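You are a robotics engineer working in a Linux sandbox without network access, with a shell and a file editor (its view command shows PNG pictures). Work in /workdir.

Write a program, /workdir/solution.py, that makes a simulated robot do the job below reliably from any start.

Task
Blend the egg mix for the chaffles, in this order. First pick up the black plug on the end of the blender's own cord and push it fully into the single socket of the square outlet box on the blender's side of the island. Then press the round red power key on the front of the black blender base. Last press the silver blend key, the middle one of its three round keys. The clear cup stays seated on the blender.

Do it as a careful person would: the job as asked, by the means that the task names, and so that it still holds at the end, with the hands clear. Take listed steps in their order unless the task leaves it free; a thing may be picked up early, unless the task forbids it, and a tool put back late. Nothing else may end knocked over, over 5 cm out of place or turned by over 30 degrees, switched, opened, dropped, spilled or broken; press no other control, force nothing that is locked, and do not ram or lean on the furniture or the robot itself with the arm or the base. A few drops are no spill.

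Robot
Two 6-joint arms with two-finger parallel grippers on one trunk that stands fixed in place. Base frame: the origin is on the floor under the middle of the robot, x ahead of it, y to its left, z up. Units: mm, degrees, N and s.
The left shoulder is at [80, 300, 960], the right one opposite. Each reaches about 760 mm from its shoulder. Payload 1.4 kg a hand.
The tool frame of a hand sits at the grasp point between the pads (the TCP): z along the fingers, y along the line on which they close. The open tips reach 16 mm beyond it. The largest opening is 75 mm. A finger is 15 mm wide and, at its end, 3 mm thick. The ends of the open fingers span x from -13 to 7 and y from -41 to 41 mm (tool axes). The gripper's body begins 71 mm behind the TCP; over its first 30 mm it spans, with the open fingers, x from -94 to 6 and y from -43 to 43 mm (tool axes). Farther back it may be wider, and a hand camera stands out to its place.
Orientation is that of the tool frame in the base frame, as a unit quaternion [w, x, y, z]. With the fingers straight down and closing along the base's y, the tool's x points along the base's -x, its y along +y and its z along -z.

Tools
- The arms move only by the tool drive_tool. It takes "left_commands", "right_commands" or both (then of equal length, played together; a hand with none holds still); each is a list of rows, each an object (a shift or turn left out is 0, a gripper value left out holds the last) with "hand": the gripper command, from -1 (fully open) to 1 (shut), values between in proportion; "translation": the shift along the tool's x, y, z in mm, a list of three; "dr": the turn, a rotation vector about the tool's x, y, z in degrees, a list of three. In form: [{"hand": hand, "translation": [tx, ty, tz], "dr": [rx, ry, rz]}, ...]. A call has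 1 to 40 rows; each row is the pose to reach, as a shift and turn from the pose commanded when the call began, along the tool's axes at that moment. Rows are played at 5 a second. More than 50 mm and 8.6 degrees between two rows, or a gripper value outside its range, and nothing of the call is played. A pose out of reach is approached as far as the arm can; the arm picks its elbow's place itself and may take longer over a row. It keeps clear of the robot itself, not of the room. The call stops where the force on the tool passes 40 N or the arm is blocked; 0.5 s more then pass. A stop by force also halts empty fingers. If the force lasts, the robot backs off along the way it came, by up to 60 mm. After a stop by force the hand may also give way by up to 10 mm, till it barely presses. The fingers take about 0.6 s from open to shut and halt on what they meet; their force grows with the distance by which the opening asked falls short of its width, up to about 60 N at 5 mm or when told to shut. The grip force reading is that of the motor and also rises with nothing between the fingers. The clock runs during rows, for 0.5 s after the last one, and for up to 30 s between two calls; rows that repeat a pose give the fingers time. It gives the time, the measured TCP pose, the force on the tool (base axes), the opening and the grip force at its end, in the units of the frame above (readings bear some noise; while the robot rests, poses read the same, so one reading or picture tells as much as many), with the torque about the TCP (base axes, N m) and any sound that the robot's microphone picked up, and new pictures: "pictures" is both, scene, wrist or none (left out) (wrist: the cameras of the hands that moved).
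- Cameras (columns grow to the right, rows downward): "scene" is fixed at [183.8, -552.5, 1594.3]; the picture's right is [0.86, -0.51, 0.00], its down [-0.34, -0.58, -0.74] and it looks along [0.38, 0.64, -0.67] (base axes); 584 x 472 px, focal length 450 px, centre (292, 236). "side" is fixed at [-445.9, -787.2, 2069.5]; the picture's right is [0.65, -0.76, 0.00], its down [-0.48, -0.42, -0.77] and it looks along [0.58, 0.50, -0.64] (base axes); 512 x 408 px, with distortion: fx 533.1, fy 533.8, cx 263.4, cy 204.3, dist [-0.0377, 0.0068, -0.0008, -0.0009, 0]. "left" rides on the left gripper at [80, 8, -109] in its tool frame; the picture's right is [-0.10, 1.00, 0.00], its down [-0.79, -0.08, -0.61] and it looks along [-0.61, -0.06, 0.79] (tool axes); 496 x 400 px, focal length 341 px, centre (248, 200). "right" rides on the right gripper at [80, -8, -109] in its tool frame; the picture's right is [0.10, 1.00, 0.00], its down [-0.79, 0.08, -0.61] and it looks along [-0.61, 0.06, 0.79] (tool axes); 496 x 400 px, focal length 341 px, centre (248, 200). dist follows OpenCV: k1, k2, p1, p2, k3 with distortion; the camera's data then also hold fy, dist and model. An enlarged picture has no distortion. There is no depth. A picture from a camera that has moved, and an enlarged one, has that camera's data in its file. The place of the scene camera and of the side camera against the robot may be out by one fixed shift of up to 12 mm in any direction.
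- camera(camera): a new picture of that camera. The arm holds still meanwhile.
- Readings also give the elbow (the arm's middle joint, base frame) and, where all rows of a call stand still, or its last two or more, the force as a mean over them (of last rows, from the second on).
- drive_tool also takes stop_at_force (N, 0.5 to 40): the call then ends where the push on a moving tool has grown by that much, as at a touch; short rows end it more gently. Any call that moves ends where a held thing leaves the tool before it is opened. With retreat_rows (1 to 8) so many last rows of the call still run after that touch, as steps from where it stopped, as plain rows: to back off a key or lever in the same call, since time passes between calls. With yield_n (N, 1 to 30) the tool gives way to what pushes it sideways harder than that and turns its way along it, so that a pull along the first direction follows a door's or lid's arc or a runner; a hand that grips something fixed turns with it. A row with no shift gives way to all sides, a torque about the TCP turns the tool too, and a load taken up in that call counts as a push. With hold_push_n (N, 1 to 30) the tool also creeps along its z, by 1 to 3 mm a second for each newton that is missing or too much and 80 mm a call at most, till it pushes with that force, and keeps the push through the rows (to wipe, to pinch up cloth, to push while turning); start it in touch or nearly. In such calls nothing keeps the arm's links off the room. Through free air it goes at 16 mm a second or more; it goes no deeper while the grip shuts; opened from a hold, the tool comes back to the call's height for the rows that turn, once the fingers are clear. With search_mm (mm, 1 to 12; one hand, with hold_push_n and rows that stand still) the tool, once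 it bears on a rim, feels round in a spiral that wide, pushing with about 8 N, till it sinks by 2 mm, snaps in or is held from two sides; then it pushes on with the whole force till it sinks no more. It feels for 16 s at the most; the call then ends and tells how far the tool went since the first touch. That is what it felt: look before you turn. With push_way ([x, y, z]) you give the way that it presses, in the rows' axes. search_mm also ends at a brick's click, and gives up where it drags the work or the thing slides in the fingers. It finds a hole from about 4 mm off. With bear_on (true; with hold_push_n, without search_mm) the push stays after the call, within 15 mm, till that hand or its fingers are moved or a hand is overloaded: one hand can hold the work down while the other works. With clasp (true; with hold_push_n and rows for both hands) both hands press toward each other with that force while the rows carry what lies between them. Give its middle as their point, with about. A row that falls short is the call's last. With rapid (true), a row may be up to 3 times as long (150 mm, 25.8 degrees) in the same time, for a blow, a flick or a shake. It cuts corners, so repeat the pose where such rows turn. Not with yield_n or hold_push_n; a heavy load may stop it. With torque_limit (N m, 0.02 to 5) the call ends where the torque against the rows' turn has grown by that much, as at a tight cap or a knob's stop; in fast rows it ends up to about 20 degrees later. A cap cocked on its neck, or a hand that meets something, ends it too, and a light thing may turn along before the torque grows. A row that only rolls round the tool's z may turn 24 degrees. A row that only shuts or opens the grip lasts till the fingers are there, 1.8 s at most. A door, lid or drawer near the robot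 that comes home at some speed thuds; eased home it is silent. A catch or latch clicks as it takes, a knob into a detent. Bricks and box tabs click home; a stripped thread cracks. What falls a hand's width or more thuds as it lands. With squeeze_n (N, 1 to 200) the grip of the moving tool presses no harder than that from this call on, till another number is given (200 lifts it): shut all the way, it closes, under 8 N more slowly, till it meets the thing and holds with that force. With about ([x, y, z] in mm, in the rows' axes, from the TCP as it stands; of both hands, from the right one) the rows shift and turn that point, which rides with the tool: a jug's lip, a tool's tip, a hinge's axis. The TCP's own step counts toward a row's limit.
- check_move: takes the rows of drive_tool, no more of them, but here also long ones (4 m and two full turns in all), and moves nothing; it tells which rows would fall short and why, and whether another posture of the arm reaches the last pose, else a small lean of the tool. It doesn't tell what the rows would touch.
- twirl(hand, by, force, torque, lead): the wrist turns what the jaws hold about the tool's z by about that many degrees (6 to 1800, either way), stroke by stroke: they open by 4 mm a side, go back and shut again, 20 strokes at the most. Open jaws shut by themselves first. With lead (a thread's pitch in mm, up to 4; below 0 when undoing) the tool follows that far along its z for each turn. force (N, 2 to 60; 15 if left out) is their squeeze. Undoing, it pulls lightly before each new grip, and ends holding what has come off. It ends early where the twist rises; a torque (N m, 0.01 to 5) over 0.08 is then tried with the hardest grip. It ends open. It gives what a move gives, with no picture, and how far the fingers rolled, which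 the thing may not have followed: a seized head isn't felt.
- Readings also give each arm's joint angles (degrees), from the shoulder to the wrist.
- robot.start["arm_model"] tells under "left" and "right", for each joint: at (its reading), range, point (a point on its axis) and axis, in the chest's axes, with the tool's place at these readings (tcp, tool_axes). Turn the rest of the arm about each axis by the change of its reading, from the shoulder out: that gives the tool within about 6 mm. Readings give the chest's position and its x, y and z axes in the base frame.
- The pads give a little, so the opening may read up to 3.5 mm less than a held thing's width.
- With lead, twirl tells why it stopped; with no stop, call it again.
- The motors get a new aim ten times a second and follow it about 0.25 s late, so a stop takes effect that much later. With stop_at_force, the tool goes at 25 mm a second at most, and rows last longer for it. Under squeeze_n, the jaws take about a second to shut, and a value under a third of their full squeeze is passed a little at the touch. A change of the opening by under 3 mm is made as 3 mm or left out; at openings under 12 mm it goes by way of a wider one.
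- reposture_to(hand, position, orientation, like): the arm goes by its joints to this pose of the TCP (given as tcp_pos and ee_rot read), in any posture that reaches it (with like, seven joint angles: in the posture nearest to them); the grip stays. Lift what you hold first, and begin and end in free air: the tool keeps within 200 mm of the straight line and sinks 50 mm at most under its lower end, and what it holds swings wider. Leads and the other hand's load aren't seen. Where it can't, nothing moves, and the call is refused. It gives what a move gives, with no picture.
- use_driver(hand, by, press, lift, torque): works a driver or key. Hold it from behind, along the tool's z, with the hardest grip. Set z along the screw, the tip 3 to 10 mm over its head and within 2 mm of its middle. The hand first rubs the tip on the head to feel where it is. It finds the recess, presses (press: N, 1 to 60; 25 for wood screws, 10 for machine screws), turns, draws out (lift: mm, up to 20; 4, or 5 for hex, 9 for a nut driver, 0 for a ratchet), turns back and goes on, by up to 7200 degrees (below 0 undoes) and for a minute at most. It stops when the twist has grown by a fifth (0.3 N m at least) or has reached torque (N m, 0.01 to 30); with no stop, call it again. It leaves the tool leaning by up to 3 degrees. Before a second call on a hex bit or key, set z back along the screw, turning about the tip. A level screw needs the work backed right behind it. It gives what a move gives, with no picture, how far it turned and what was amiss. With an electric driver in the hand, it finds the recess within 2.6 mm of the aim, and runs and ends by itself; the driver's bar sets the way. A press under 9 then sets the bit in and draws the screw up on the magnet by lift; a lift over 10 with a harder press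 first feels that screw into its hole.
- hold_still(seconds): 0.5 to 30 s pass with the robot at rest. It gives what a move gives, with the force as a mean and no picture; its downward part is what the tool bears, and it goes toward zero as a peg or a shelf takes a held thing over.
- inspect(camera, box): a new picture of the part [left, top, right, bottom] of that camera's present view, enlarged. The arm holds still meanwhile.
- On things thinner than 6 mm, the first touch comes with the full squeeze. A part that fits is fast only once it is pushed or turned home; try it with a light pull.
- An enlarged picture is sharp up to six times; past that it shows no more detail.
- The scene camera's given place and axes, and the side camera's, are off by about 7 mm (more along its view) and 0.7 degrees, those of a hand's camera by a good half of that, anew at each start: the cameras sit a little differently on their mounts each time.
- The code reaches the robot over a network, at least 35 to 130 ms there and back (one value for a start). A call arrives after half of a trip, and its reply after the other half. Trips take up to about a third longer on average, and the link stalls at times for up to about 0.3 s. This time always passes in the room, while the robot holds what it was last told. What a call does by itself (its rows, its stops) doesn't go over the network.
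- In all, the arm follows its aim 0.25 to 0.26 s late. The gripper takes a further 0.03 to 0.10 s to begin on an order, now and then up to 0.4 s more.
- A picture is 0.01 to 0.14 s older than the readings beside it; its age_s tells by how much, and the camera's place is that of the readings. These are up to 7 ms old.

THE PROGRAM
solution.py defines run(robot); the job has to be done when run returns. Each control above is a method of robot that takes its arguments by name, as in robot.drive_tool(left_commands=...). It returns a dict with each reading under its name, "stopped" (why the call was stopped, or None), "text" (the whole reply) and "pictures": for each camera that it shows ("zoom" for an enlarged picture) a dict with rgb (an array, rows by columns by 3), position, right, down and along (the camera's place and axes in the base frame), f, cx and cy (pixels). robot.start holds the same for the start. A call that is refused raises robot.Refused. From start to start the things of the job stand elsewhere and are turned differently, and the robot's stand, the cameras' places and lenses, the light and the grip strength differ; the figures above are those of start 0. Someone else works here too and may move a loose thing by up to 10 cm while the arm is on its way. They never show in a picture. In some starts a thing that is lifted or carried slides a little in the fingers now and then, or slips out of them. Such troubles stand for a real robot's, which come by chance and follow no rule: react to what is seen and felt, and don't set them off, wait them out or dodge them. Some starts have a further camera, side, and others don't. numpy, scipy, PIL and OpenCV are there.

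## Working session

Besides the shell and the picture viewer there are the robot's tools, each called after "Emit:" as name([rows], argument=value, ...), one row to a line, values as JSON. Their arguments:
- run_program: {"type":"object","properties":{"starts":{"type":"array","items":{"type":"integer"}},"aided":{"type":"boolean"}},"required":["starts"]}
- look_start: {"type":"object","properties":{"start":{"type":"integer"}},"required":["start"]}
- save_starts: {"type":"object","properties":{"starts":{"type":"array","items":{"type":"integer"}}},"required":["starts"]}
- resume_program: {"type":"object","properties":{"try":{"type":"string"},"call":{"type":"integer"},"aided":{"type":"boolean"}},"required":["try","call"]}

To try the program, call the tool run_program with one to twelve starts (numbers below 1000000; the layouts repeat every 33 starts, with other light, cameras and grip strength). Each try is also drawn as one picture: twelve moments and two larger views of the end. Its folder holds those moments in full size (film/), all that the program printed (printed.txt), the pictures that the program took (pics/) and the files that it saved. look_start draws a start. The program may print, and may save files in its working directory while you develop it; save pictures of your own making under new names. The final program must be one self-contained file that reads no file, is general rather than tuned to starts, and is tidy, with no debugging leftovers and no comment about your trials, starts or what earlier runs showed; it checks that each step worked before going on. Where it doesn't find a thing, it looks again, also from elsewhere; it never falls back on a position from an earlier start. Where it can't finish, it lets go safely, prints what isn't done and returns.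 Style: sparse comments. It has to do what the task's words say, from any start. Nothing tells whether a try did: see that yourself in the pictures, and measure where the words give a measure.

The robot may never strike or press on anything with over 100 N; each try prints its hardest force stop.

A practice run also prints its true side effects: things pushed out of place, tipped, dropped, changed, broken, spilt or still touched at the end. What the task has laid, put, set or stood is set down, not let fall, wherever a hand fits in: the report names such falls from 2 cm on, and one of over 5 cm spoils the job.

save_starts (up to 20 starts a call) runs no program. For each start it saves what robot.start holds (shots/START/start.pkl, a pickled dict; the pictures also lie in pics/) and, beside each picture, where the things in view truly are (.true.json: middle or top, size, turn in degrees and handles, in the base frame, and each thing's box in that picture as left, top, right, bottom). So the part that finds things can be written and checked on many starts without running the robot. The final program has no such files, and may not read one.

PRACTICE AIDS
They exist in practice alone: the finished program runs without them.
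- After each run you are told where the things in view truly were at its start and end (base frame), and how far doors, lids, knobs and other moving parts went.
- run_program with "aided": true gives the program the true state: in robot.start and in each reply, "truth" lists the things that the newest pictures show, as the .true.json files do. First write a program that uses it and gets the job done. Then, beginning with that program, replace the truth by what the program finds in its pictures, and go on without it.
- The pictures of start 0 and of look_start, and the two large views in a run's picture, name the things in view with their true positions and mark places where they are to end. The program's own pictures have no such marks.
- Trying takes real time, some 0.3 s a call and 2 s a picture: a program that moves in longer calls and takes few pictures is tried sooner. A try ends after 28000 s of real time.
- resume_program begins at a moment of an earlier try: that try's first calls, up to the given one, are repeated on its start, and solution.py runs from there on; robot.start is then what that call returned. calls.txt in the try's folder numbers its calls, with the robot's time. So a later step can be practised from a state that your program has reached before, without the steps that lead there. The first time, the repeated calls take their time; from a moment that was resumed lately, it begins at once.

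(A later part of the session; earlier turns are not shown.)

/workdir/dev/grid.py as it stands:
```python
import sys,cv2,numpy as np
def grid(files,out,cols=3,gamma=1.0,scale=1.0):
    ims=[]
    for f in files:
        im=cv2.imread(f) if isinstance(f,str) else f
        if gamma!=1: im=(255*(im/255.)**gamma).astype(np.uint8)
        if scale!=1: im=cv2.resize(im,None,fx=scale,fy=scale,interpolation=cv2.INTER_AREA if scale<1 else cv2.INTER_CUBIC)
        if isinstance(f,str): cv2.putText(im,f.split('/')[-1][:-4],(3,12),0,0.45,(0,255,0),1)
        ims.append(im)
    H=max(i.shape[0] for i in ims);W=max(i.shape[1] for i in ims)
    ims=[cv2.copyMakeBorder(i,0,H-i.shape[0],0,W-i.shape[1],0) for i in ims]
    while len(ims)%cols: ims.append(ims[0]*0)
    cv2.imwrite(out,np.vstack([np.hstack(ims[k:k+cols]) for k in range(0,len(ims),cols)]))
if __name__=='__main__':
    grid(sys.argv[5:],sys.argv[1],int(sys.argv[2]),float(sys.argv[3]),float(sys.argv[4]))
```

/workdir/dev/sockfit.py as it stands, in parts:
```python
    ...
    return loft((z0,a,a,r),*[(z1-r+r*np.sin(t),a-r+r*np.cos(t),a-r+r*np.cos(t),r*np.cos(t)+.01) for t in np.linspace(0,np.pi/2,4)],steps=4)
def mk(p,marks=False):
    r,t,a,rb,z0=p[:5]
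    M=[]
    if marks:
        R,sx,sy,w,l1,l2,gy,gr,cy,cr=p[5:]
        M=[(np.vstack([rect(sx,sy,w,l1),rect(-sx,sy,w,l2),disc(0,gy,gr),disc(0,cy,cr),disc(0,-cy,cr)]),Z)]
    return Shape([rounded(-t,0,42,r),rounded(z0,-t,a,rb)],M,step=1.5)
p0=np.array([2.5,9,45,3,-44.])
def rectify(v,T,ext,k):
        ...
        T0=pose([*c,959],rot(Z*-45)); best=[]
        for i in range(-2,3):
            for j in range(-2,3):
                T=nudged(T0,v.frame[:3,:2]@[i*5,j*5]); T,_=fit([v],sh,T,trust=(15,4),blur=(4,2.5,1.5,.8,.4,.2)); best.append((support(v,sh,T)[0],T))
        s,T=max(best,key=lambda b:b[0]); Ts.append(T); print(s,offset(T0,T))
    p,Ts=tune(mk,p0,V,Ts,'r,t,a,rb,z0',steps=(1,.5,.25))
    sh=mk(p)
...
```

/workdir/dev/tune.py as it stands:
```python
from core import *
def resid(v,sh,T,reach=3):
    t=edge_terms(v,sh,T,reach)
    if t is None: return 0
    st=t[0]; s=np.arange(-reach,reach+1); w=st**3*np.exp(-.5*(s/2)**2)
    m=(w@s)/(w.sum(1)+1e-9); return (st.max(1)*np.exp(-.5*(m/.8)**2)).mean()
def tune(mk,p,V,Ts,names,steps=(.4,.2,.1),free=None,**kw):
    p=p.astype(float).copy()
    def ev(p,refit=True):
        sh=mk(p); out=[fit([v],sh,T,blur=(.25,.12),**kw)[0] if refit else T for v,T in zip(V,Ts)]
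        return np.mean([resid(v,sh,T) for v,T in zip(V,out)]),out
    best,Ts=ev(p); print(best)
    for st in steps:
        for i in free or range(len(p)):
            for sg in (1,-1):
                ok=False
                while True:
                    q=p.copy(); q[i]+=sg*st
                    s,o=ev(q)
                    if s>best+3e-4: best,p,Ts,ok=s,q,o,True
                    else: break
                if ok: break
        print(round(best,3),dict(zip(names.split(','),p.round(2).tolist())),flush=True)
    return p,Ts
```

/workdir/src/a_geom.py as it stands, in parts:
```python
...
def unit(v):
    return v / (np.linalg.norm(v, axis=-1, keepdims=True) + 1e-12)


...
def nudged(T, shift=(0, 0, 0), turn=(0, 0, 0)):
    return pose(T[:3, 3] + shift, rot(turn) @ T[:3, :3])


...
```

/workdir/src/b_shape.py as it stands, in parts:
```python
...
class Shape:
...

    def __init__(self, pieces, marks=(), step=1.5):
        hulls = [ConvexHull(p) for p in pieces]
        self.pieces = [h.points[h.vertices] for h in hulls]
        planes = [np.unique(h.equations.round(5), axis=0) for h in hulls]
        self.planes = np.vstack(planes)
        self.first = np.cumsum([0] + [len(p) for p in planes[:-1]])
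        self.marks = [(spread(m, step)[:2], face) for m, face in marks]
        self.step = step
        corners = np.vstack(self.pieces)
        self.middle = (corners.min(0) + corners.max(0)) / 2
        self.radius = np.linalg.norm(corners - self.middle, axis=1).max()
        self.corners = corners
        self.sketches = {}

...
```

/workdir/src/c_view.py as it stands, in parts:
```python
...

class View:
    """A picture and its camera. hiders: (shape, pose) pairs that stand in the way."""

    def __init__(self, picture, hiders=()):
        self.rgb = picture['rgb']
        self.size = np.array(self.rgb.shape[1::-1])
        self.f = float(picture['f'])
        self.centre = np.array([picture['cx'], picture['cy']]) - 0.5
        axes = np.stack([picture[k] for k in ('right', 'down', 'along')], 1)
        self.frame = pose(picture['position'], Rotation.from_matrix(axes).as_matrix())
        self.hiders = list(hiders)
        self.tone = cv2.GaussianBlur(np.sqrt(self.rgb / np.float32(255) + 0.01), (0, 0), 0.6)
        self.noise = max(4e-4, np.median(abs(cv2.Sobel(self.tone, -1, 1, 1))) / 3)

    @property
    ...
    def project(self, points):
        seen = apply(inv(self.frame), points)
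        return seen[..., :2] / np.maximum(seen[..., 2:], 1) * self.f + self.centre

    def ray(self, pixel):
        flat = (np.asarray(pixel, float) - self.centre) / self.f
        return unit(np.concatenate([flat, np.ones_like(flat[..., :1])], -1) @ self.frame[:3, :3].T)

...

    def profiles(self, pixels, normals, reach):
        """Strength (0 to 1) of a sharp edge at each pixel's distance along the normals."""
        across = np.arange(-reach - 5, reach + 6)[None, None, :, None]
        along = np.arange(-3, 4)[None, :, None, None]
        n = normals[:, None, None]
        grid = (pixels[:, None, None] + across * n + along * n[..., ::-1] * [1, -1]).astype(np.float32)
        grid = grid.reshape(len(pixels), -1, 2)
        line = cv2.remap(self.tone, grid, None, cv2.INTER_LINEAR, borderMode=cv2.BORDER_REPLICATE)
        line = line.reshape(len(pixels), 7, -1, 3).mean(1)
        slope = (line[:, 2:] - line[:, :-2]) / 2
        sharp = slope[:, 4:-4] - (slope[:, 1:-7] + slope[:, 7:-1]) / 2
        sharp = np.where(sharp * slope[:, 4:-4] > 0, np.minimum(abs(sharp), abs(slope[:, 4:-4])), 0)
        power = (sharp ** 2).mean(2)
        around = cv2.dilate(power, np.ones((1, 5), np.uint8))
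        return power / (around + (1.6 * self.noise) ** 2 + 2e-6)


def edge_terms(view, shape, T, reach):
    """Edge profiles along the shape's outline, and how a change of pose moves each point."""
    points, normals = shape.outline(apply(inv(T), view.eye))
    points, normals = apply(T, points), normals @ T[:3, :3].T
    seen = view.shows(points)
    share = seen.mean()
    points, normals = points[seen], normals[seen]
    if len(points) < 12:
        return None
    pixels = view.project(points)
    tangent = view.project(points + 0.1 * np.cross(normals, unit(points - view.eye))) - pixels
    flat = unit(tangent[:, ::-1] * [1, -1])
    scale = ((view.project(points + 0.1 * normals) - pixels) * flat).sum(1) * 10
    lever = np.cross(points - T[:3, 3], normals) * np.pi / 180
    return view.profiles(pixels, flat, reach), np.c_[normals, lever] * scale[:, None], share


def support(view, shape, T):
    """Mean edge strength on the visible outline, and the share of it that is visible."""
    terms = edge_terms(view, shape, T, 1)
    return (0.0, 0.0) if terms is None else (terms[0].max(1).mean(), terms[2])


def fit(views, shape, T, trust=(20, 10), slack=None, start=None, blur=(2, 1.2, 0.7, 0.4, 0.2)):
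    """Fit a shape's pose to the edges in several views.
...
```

View /workdir/view/a.png

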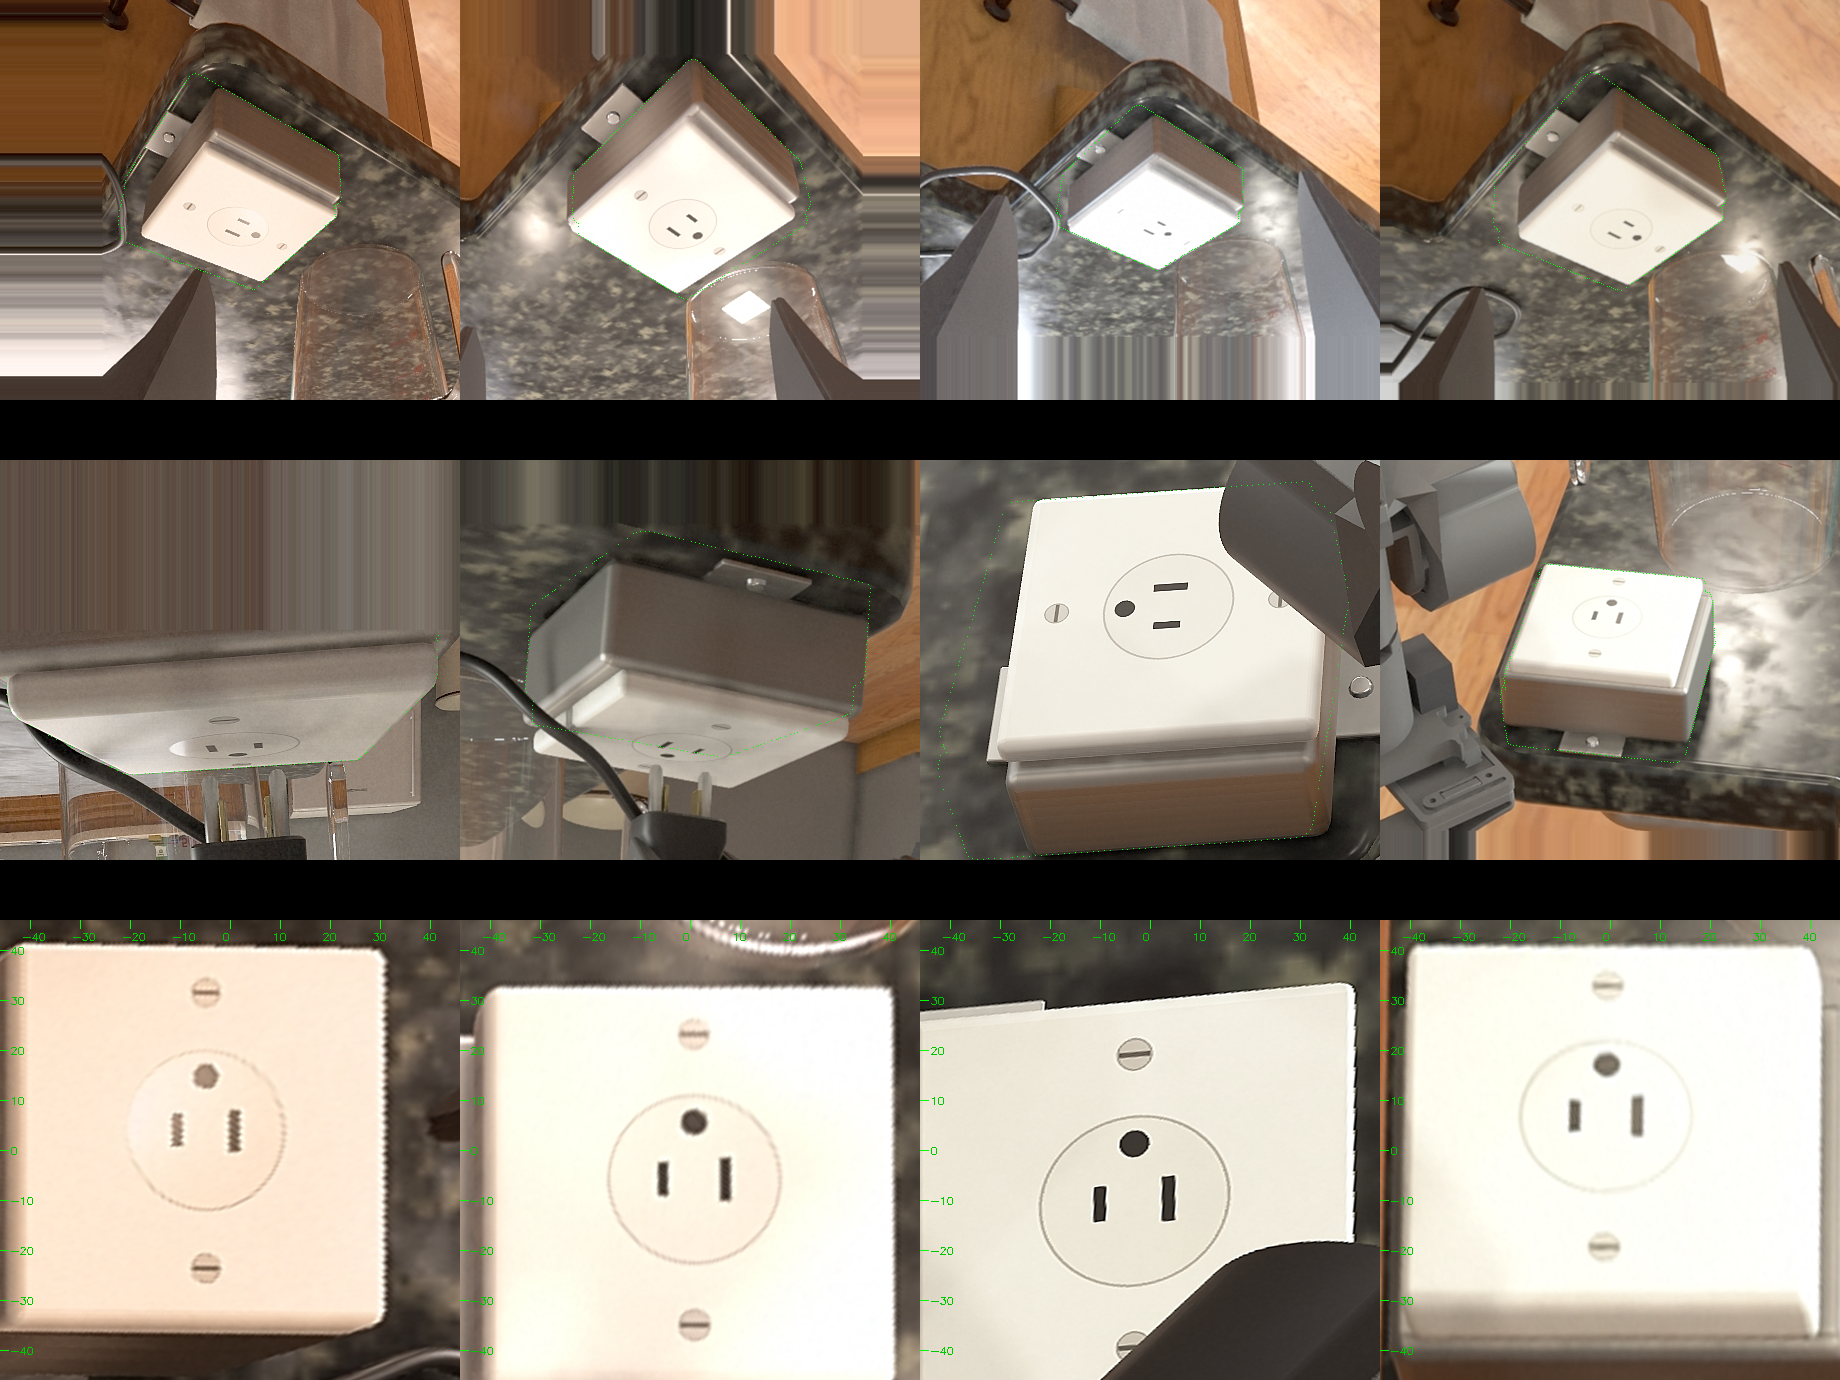

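```bash
cd /workdir; python3 - <<'E'
s=open('src/c_view.py').read()
s=s.replace("""        self.noise = max(4e-4, np.median(abs(cv2.Sobel(self.tone, -1, 1, 1))) / 3)
""","""        fine = self.tone - cv2.GaussianBlur(self.tone, (0, 0), 2)
        self.rough = np.sqrt(sum((cv2.Sobel(fine, -1, *d) / 8) ** 2 for d in ((1, 0), (0, 1))).mean(2))
        # The level of noise and texture that an edge has to stand out from.
        self.grain = cv2.medianBlur(np.clip(self.rough * 8000, 4, 255).astype(np.uint8), 31) / np.float32(8000)
        self.maps = {}
""")
s=s.replace("def profiles(self, pixels, normals, reach):","def profiles(self, pixels, normals, reach, contrast):")
s=s.replace("""        return power / (around + (1.6 * self.noise) ** 2 + 2e-6)
""","""        u, v = pixels.round().astype(int).T
        return power / (around + (K1 * self.grain[v, u, None]) ** 2 + contrast ** 2)

    def evidence(self, cell, contrast):
        \"\"\"Coarse maps of edges, one for each of 8 directions, and a last one of smooth grey.\"\"\"
        if (cell, contrast) not in self.maps:
            size = tuple(int(n) for n in self.size // cell)
            pool = np.ones((2 * cell + 1,) * 2, np.uint8)
            floor = (K2 * self.grain) ** 2 + contrast ** 2
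            v, u = np.mgrid[-8:9, -8:9].astype(np.float32)
            maps = []
            for angle in np.arange(8) * np.pi / 8:
                n, t = u * np.cos(angle) + v * np.sin(angle), v * np.cos(angle) - u * np.sin(angle)
                narrow, wide = (n * np.exp(-0.5 * ((n / s) ** 2 + (t / 2.5) ** 2)) for s in (0.7, 2.2))
                kernel = narrow / (narrow * n).sum() - wide / (wide * n).sum()
                power = (cv2.filter2D(self.tone, -1, kernel.astype(np.float32)) ** 2).mean(2)
                maps.append(cv2.dilate(power / (power + floor), pool))
            usual = cv2.blur(np.mean(maps, 0), (9 * cell,) * 2)
            maps = [m - K3 * usual for m in maps]
            r, g, b = np.moveaxis(cv2.blur(self.tone, (5, 5)), 2, 0)
            smooth = 1 / (1 + (cv2.blur(self.rough, (5, 5)) / (K4 * np.percentile(self.grain, 10))) ** 2)
            maps.append(smooth - np.clip((r - b) / (r + b) * 10 - 1.5, 0, 1))
            maps = [m[cell // 2::cell, cell // 2::cell][:size[1], :size[0]] for m in maps]
            self.maps[cell, contrast] = np.clip(np.array(maps) * 100, -100, 100).astype(np.int8)
        return self.maps[cell, contrast]
""")
s=s.replace("view.profiles(pixels, flat, reach)","view.profiles(pixels, flat, reach, shape.contrast)")
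s=s.replace("class View:","K1, K2, K3, K4 = 1.5, 2.0, 0.5, 2.0\n\n\nclass View:")
s+='''def scan(view, shape, poses, span, grain=1.0):
    """Slide each pose across the picture by up to span mm; gives scores and the best places."""
    poses = np.array(poses)
    middles = poses[:, :3, :3] @ shape.middle + poses[:, :3, 3]
    scale = view.f / np.median((middles - view.eye) @ view.frame[:3, 2])
    cell = max(1, round(grain * scale))
    half = int(np.ceil(span * scale / cell))
    side = 2 * half + 1
    maps = np.pad(view.evidence(cell, shape.contrast), ((0, 0), (side, side), (side, side)))
    windows = sliding_window_view(maps, (side, side), axis=(1, 2))
    towards = np.einsum('nji,nj->ni', poses[:, :3, :3], unit(middles - view.eye))
    edge, normal, fill = (np.array(part) @ poses[:, :3, :3].transpose(0, 2, 1)
                          for part in zip(*map(shape.sketch, towards)))
    points = np.concatenate([edge, fill], 1) + poses[:, None, :3, 3]
    pixels = view.project(points)
    count = edge.shape[1]
    tangent = np.cross(normal, unit(points[:, :count] - view.eye))
    du, dv = np.moveaxis(view.project(points[:, :count] + tangent) - pixels[:, :count], 2, 0)
    kind = np.full(points.shape[:2], 8)
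    kind[:, :count] = np.round(np.arctan2(du, -dv) * 8 / np.pi).astype(int) % 8
    corner = np.clip((pixels + 0.5) // cell + side - half, 0, np.array(windows.shape[2:0:-1]) - 1).astype(int)
    scores, places = [], []
    for i in range(0, len(poses), 50):
        total = windows[kind[i:i + 50], corner[i:i + 50, :, 1], corner[i:i + 50, :, 0]]
        total = total.sum(1, dtype=np.int16).reshape(len(total), -1)
        scores.append(total.max(1) / (100 * kind.shape[1]))
        places.append(total.argmax(1))
    slide = (np.stack(np.divmod(np.concatenate(places), side)[::-1], 1) - half) * cell
    reach = np.linalg.norm(middles - view.eye, axis=1, keepdims=True)
    poses[:, :3, 3] += view.eye + view.ray(view.project(middles) + slide) * reach - middles
    return np.concatenate(scores), poses


'''
open('src/c_view.py','w').write(s)
s=open('src/b_shape.py').read()
s=s.replace("marks=(), step=1.5):","marks=(), step=1.5, contrast=0.001):").replace("self.step = step","self.step, self.contrast = step, contrast")
open('src/b_shape.py','w').write(s)
s=open('dev/sockfit.py').read()
s=s.replace("def mk(p,marks=False)","def mk(p,marks=True)").replace("M,step=1.5)","M,step=1.2,contrast=.012)")
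s=s.replace("R,sx,sy,w,l1,l2,gy,gr,cy,cr=p[5:]","sx,w,l1,l2,gy,gr,cy,cr=p[5:];sy=0").replace("p0=np.array([2.5,9,45,3,-44.])","p0=np.array([2.5,9,44,3,-44.,6.35,1.1,4.3,3.4,11.9,2.6,30,3.2])")
s=s.replace("""        for i in range(-2,3):
            for j in range(-2,3):
                T=nudged(T0,v.frame[:3,:2]@[i*5,j*5]); T,_=fit([v],sh,T,trust=(15,4),blur=(4,2.5,1.5,.8,.4,.2)); best.append((support(v,sh,T)[0],T))
""","""        sc,P=scan(v,sh,[nudged(T0,v.frame[:3,2]*d,v.frame[:3,0]*a) for d in(-12,0,12) for a in (-3,0,3)],30,1.5)
        for T in P:
            T,_=fit([v],sh,T,trust=(15,4),blur=(2.5,1.5,.8,.4,.2)); best.append((support(v,sh,T)[0],T))
""").replace("'r,t,a,rb,z0'","'r,t,a,rb,z0,sx,w,l1,l2,gy,gr,cy,cr'").replace("steps=(1,.5,.25)","steps=(1,.5,.25,.1)")
open('dev/sockfit.py','w').write(s)
E
time python3 dev/sockfit.py
```

```text
0.64233464 [-21.42   4.48  16.2    8.59   4.88   6.18]
0.65579295 [  6.9    4.81 -11.78  -0.86  -0.45  -1.04]
0.6920411 [-2.47  3.69 -0.45 -5.33  1.06 -4.53]
0.6469463 [ 7.54  3.74 11.   -8.3   1.27 -3.01]
0.8851668 [ 4.56  2.53 -2.97 -1.09  0.31  0.57]
0.6567469 [-6.12 -3.63 23.43  1.13 -1.18 -0.11]
0.61912704 [-20.33  -8.91   9.93   0.08   3.78  -1.55]
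0.70609254 [-17.24 -23.35  22.19  -3.88   3.01  -1.73]
0.5117247862038757
0.563 {'r': 4.5, 't': 9.0, 'a': 44.0, 'rb': 3.0, 'z0': -42.0, 'sx': 6.35, 'w': 1.1, 'l1': 5.3, 'l2': 3.4, 'gy': 11.9, 'gr': 2.6, 'cy': 31.0, 'cr': 0.2}
0.568 {'r': 4.0, 't': 8.5, 'a': 44.0, 'rb': 3.5, 'z0': -42.0, 'sx': 6.35, 'w': 1.1, 'l1': 4.3, 'l2': 3.4, 'gy': 11.9, 'gr': 2.6, 'cy': 31.0, 'cr': 0.2}
0.571 {'r': 4.0, 't': 8.75, 'a': 44.0, 'rb': 3.5, 'z0': -42.0, 'sx': 6.35, 'w': 1.1, 'l1': 4.3, 'l2': 3.4, 'gy': 11.65, 'gr': 2.6, 'cy': 31.0, 'cr': -0.05}
0.571 {'r': 4.0, 't': 8.75, 'a': 44.0, 'rb': 3.5, 'z0': -42.0, 'sx': 6.25, 'w': 1.1, 'l1': 4.3, 'l2': 3.4, 'gy': 11.65, 'gr': 2.6, 'cy': 31.0, 'cr': -0.05}
real	0m26.774s
user	0m26.657s
sys	0m0.254s
```

View /workdir/view/a.png

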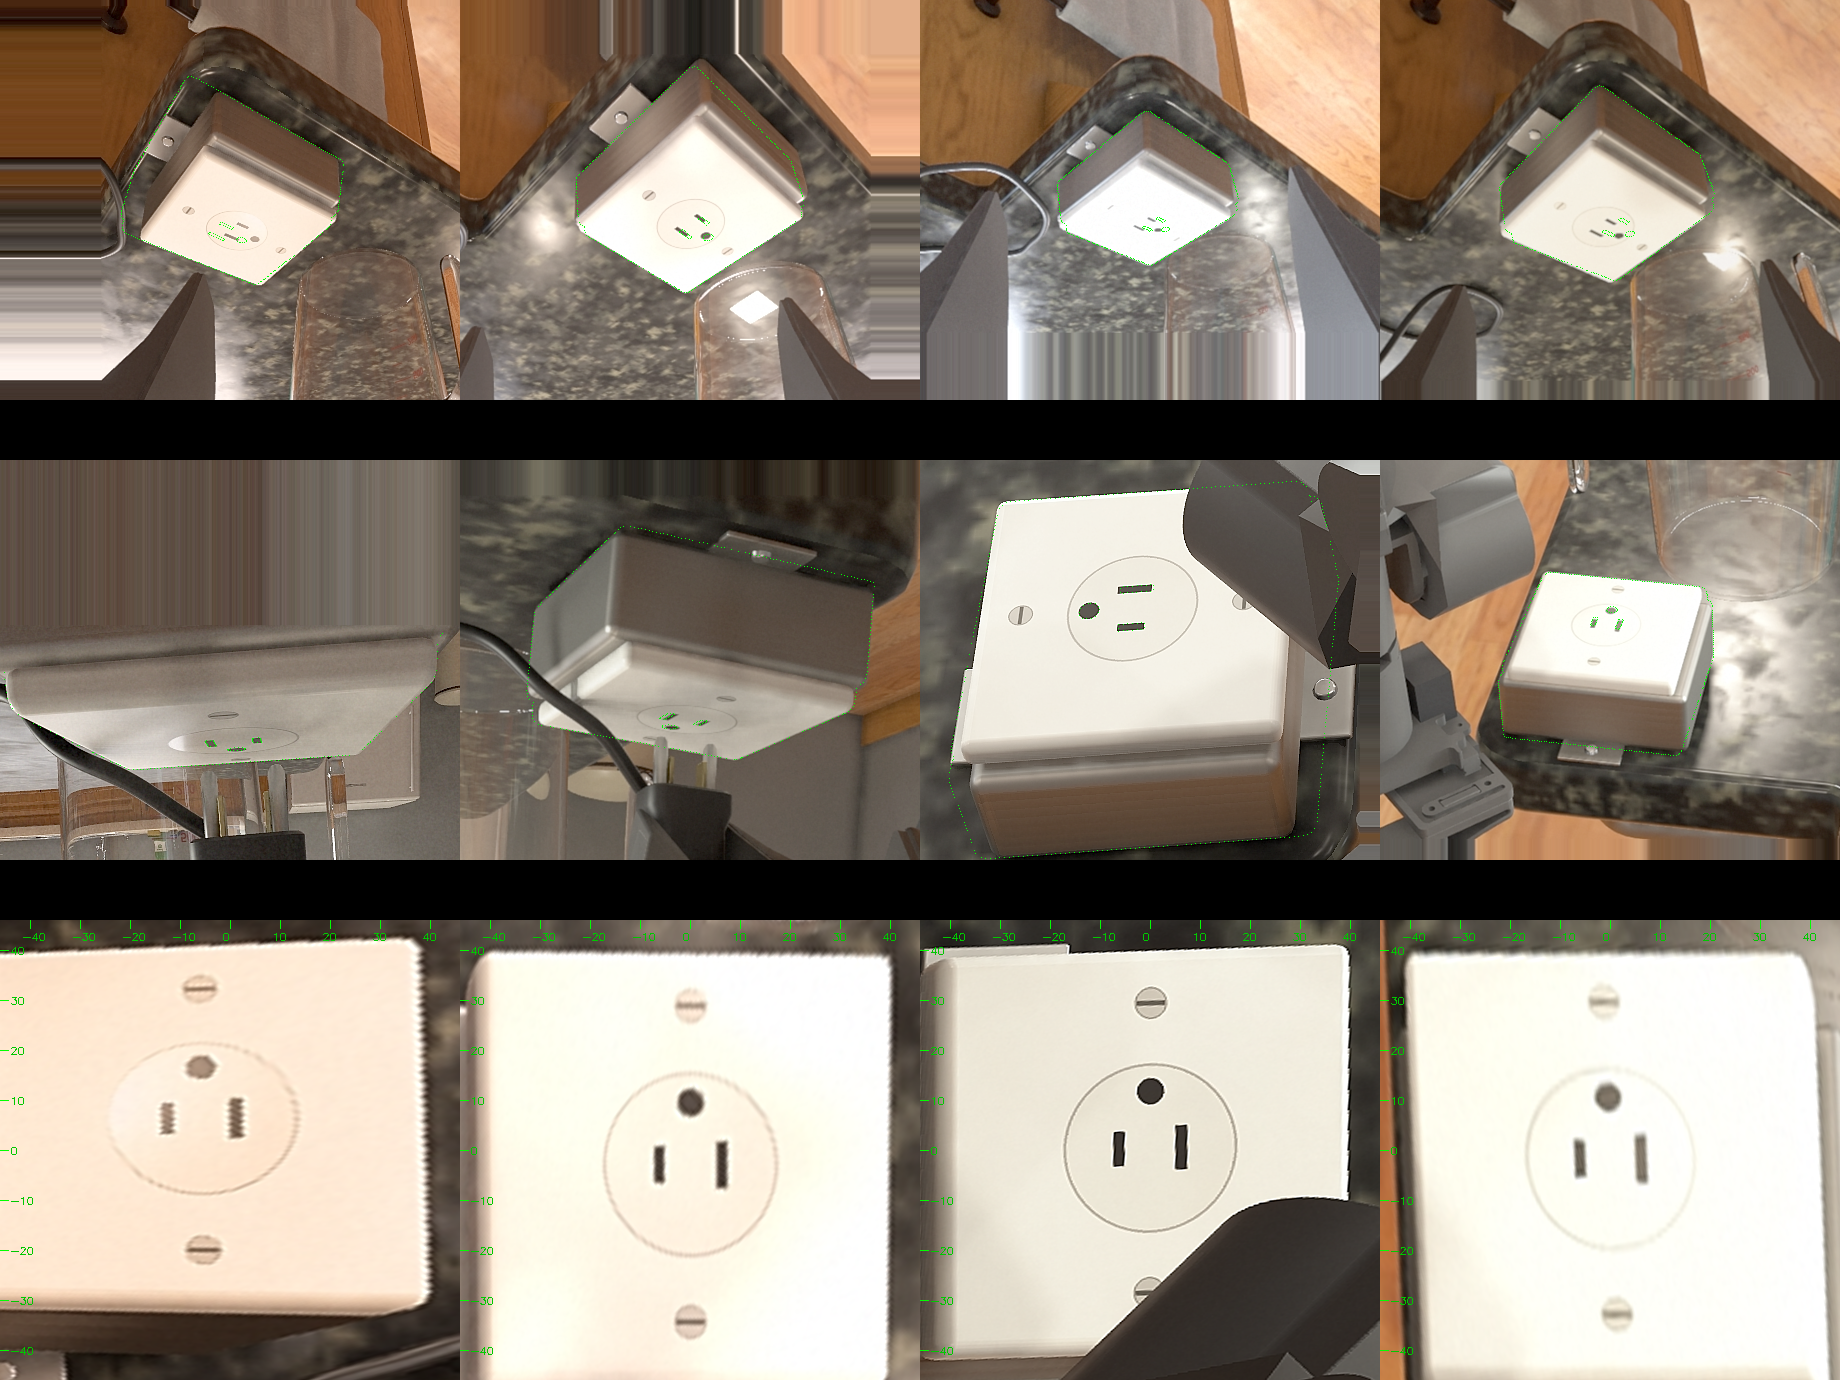

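```bash
cd /workdir; ls; ls dev src runs view | head -150; cat src/a_geom.py src/b_shape.py
```

```text
dev
pics
runs
shots
solution.py
src
start0
view
dev:
__pycache__
core.py
data.py
grid.py
kin.py
lib.py
mont.py
pf.pkl
plugfit.py
sf.pkl
sockfit.py
stiff.py
summ.py
t1.py
tune.py

runs:
003_start1
003_start18
004_start1
005_start1
006_start1
007_start1
008_start0
008_start13
008_start15
008_start17
008_start18
008_start2
008_start26
008_start27
008_start28
008_start3
008_start5
008_start9

src:
a_geom.py
b_shape.py
c_view.py

view:
a.png
b.png
m0.png
m1.png
m2.png
m3.png
m4.png
m5.png
"""Plug the blender in, then press its power key and its blend key."""
import itertools

import cv2
import numpy as np
from numpy.lib.stride_tricks import sliding_window_view
from scipy.spatial import ConvexHull
from scipy.spatial.transform import Rotation

X, Y, Z = np.eye(3)


# ---------------------------------------------------------------- geometry

def unit(v):
    return v / (np.linalg.norm(v, axis=-1, keepdims=True) + 1e-12)


def rot(degrees):
    return cv2.Rodrigues(np.radians(np.asarray(degrees, float)))[0]


def turn_of(R):
    return np.degrees(Rotation.from_matrix(R[:3, :3]).as_rotvec())


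def pose(at=(0, 0, 0), R=np.eye(3)):
    T = np.eye(4)
    T[:3, :3], T[:3, 3] = R, at
    return T


def inv(T):
    return pose(-T[:3, :3].T @ T[:3, 3], T[:3, :3].T)


def apply(T, points):
    return np.asarray(points, float) @ T[:3, :3].T + T[:3, 3]


def nudged(T, shift=(0, 0, 0), turn=(0, 0, 0)):
    return pose(T[:3, 3] + shift, rot(turn) @ T[:3, :3])


def offset(A, B):
    """Shift (mm) and turn (degrees) that take pose A to pose B, in base axes."""
    return np.r_[B[:3, 3] - A[:3, 3], turn_of(B[:3, :3] @ A[:3, :3].T)]


def gap(A, B):
    d = offset(A, B)
    return np.linalg.norm(d[:3]), np.linalg.norm(d[3:])


def heading(v):
    return np.degrees(np.arctan2(v[1], v[0]))


def level(azimuth):
    return rot(Z * azimuth) @ X


def pointing(azimuth, tilt):
    """Hand axes with the fingers raised by tilt from straight down, toward azimuth."""
    return rot(Z * azimuth) @ rot(-Y * tilt) @ np.diag([-1.0, 1.0, -1.0])


# ------------------------------------------------------------------ shapes

def ring(z, a, b, r, at=(0, 0), steps=5):
    """A rounded rectangle with half sides a and b at height z."""
    r = min(r, a, b)
    angle = np.linspace(0, np.pi / 2, steps)
    quarter = np.c_[a - r + r * np.cos(angle), b - r + r * np.sin(angle)]
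    xy = np.vstack([quarter * s for s in ((1, 1), (-1, 1), (-1, -1), (1, -1))]) + at
    return np.c_[xy, np.full(len(xy), z)]


def loft(*sections, **options):
    return np.vstack([ring(*s, **options) for s in sections])


def loop(points):
    points = np.asarray(points, float)
    return np.stack([points, np.roll(points, -1, 0)], 1)


def spread(segments, step):
    """Evenly spaced points on a list of segments, with their directions."""
    along = segments[:, 1] - segments[:, 0]
    length = np.linalg.norm(along, axis=1)
    ends = np.cumsum(length)
    s = np.arange(step / 2, ends[-1], step)
    i = np.searchsorted(ends, s)
    tangent = along[i] / length[i, None]
    return segments[i, 1] - tangent * (ends[i] - s)[:, None], tangent, i


class Shape:
    """A union of convex pieces, with marks: (segments, the way their face looks)."""

    def __init__(self, pieces, marks=(), step=1.5, contrast=0.001):
        hulls = [ConvexHull(p) for p in pieces]
        self.pieces = [h.points[h.vertices] for h in hulls]
        planes = [np.unique(h.equations.round(5), axis=0) for h in hulls]
        self.planes = np.vstack(planes)
        self.first = np.cumsum([0] + [len(p) for p in planes[:-1]])
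        self.marks = [(spread(m, step)[:2], face) for m, face in marks]
        self.step, self.contrast = step, contrast
        corners = np.vstack(self.pieces)
        self.middle = (corners.min(0) + corners.max(0)) / 2
        self.radius = np.linalg.norm(corners - self.middle, axis=1).max()
        self.corners = corners
        self.sketches = {}

    def depth(self, eye, points):
        """How far before each point its ray from the eye enters the shape (-inf: a miss)."""
        rays = points - eye
        reach = np.linalg.norm(rays, axis=1)
        slope = (rays / reach[:, None]) @ self.planes[:, :3].T
        t = -(self.planes[:, :3] @ eye + self.planes[:, 3]) / np.where(slope == 0, 1e-12, slope)
        enter = np.maximum.reduceat(np.where(slope < 0, t, 0), self.first, axis=1)
        leave = np.minimum.reduceat(np.where(slope >= 0, t, np.inf), self.first, axis=1)
        return reach - np.where(enter < leave, enter, np.inf).min(1)

    def distance(self, points):
        """A lower bound on each point's distance from the shape; below 0 inside it."""
        d = points @ self.planes[:, :3].T + self.planes[:, 3]
        return np.maximum.reduceat(d, self.first, axis=1).min(1)

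    def outline(self, eye):
        """Points of the visible edges, as seen from eye, with their outward normals."""
        ahead = unit(self.middle - eye)
        right = unit(np.cross(ahead, np.eye(3)[np.argmin(abs(ahead))]))
        axes = np.stack([right, np.cross(ahead, right), ahead], 1)
        reach = np.linalg.norm(self.middle - eye)
        segments = []
        for piece in self.pieces:
            seen = (piece - eye) @ axes
            flat = (seen[:, :2] / seen[:, 2:] * reach).astype(np.float32)
            segments.append(loop(piece[cv2.convexHull(flat, returnPoints=False)[:, 0]]))
        points, tangent, _ = spread(np.vstack(segments), self.step)
        across = np.cross(tangent, unit(points - eye))
        normals = unit(across)
        keep = self.depth(eye, points + 0.3 * normals) < -2
        keep &= np.random.default_rng(0).random(len(points)) < np.linalg.norm(across, axis=1)
        found = [(points[keep], normals[keep])]
        for (points, tangent), face in self.marks:
            rays = unit(points - eye)
            keep = (rays @ face < -0.15) & (self.depth(eye, points) < 2)
            found.append((points[keep], unit(np.cross(tangent, rays))[keep]))
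        return [np.vstack(part) for part in zip(*found)]

    def sketch(self, toward, edges=64, fills=16):
        """A fixed number of outline points and inner points for a way of looking."""
        key = tuple(np.round(toward * 9).astype(int))
        if key not in self.sketches:
            ahead = unit(np.array(key, float))
            eye = self.middle - ahead * 8 * self.radius
            points, normals = self.outline(eye)
            pick = np.linspace(0, len(points) - 1, edges).astype(int)
            inner = points - normals * self.radius * 0.12
            deep = np.ones(len(inner), bool)
            for side in (np.cross(normals, ahead), -np.cross(normals, ahead), -normals):
                deep &= np.isfinite(self.depth(eye, inner + side * self.radius * 0.1))
            inner = np.vstack([inner[deep], self.middle])
            inner = inner[np.linspace(0, len(inner) - 1, fills).astype(int)]
            self.sketches[key] = points[pick], normals[pick], inner
        return self.sketches[key]
```

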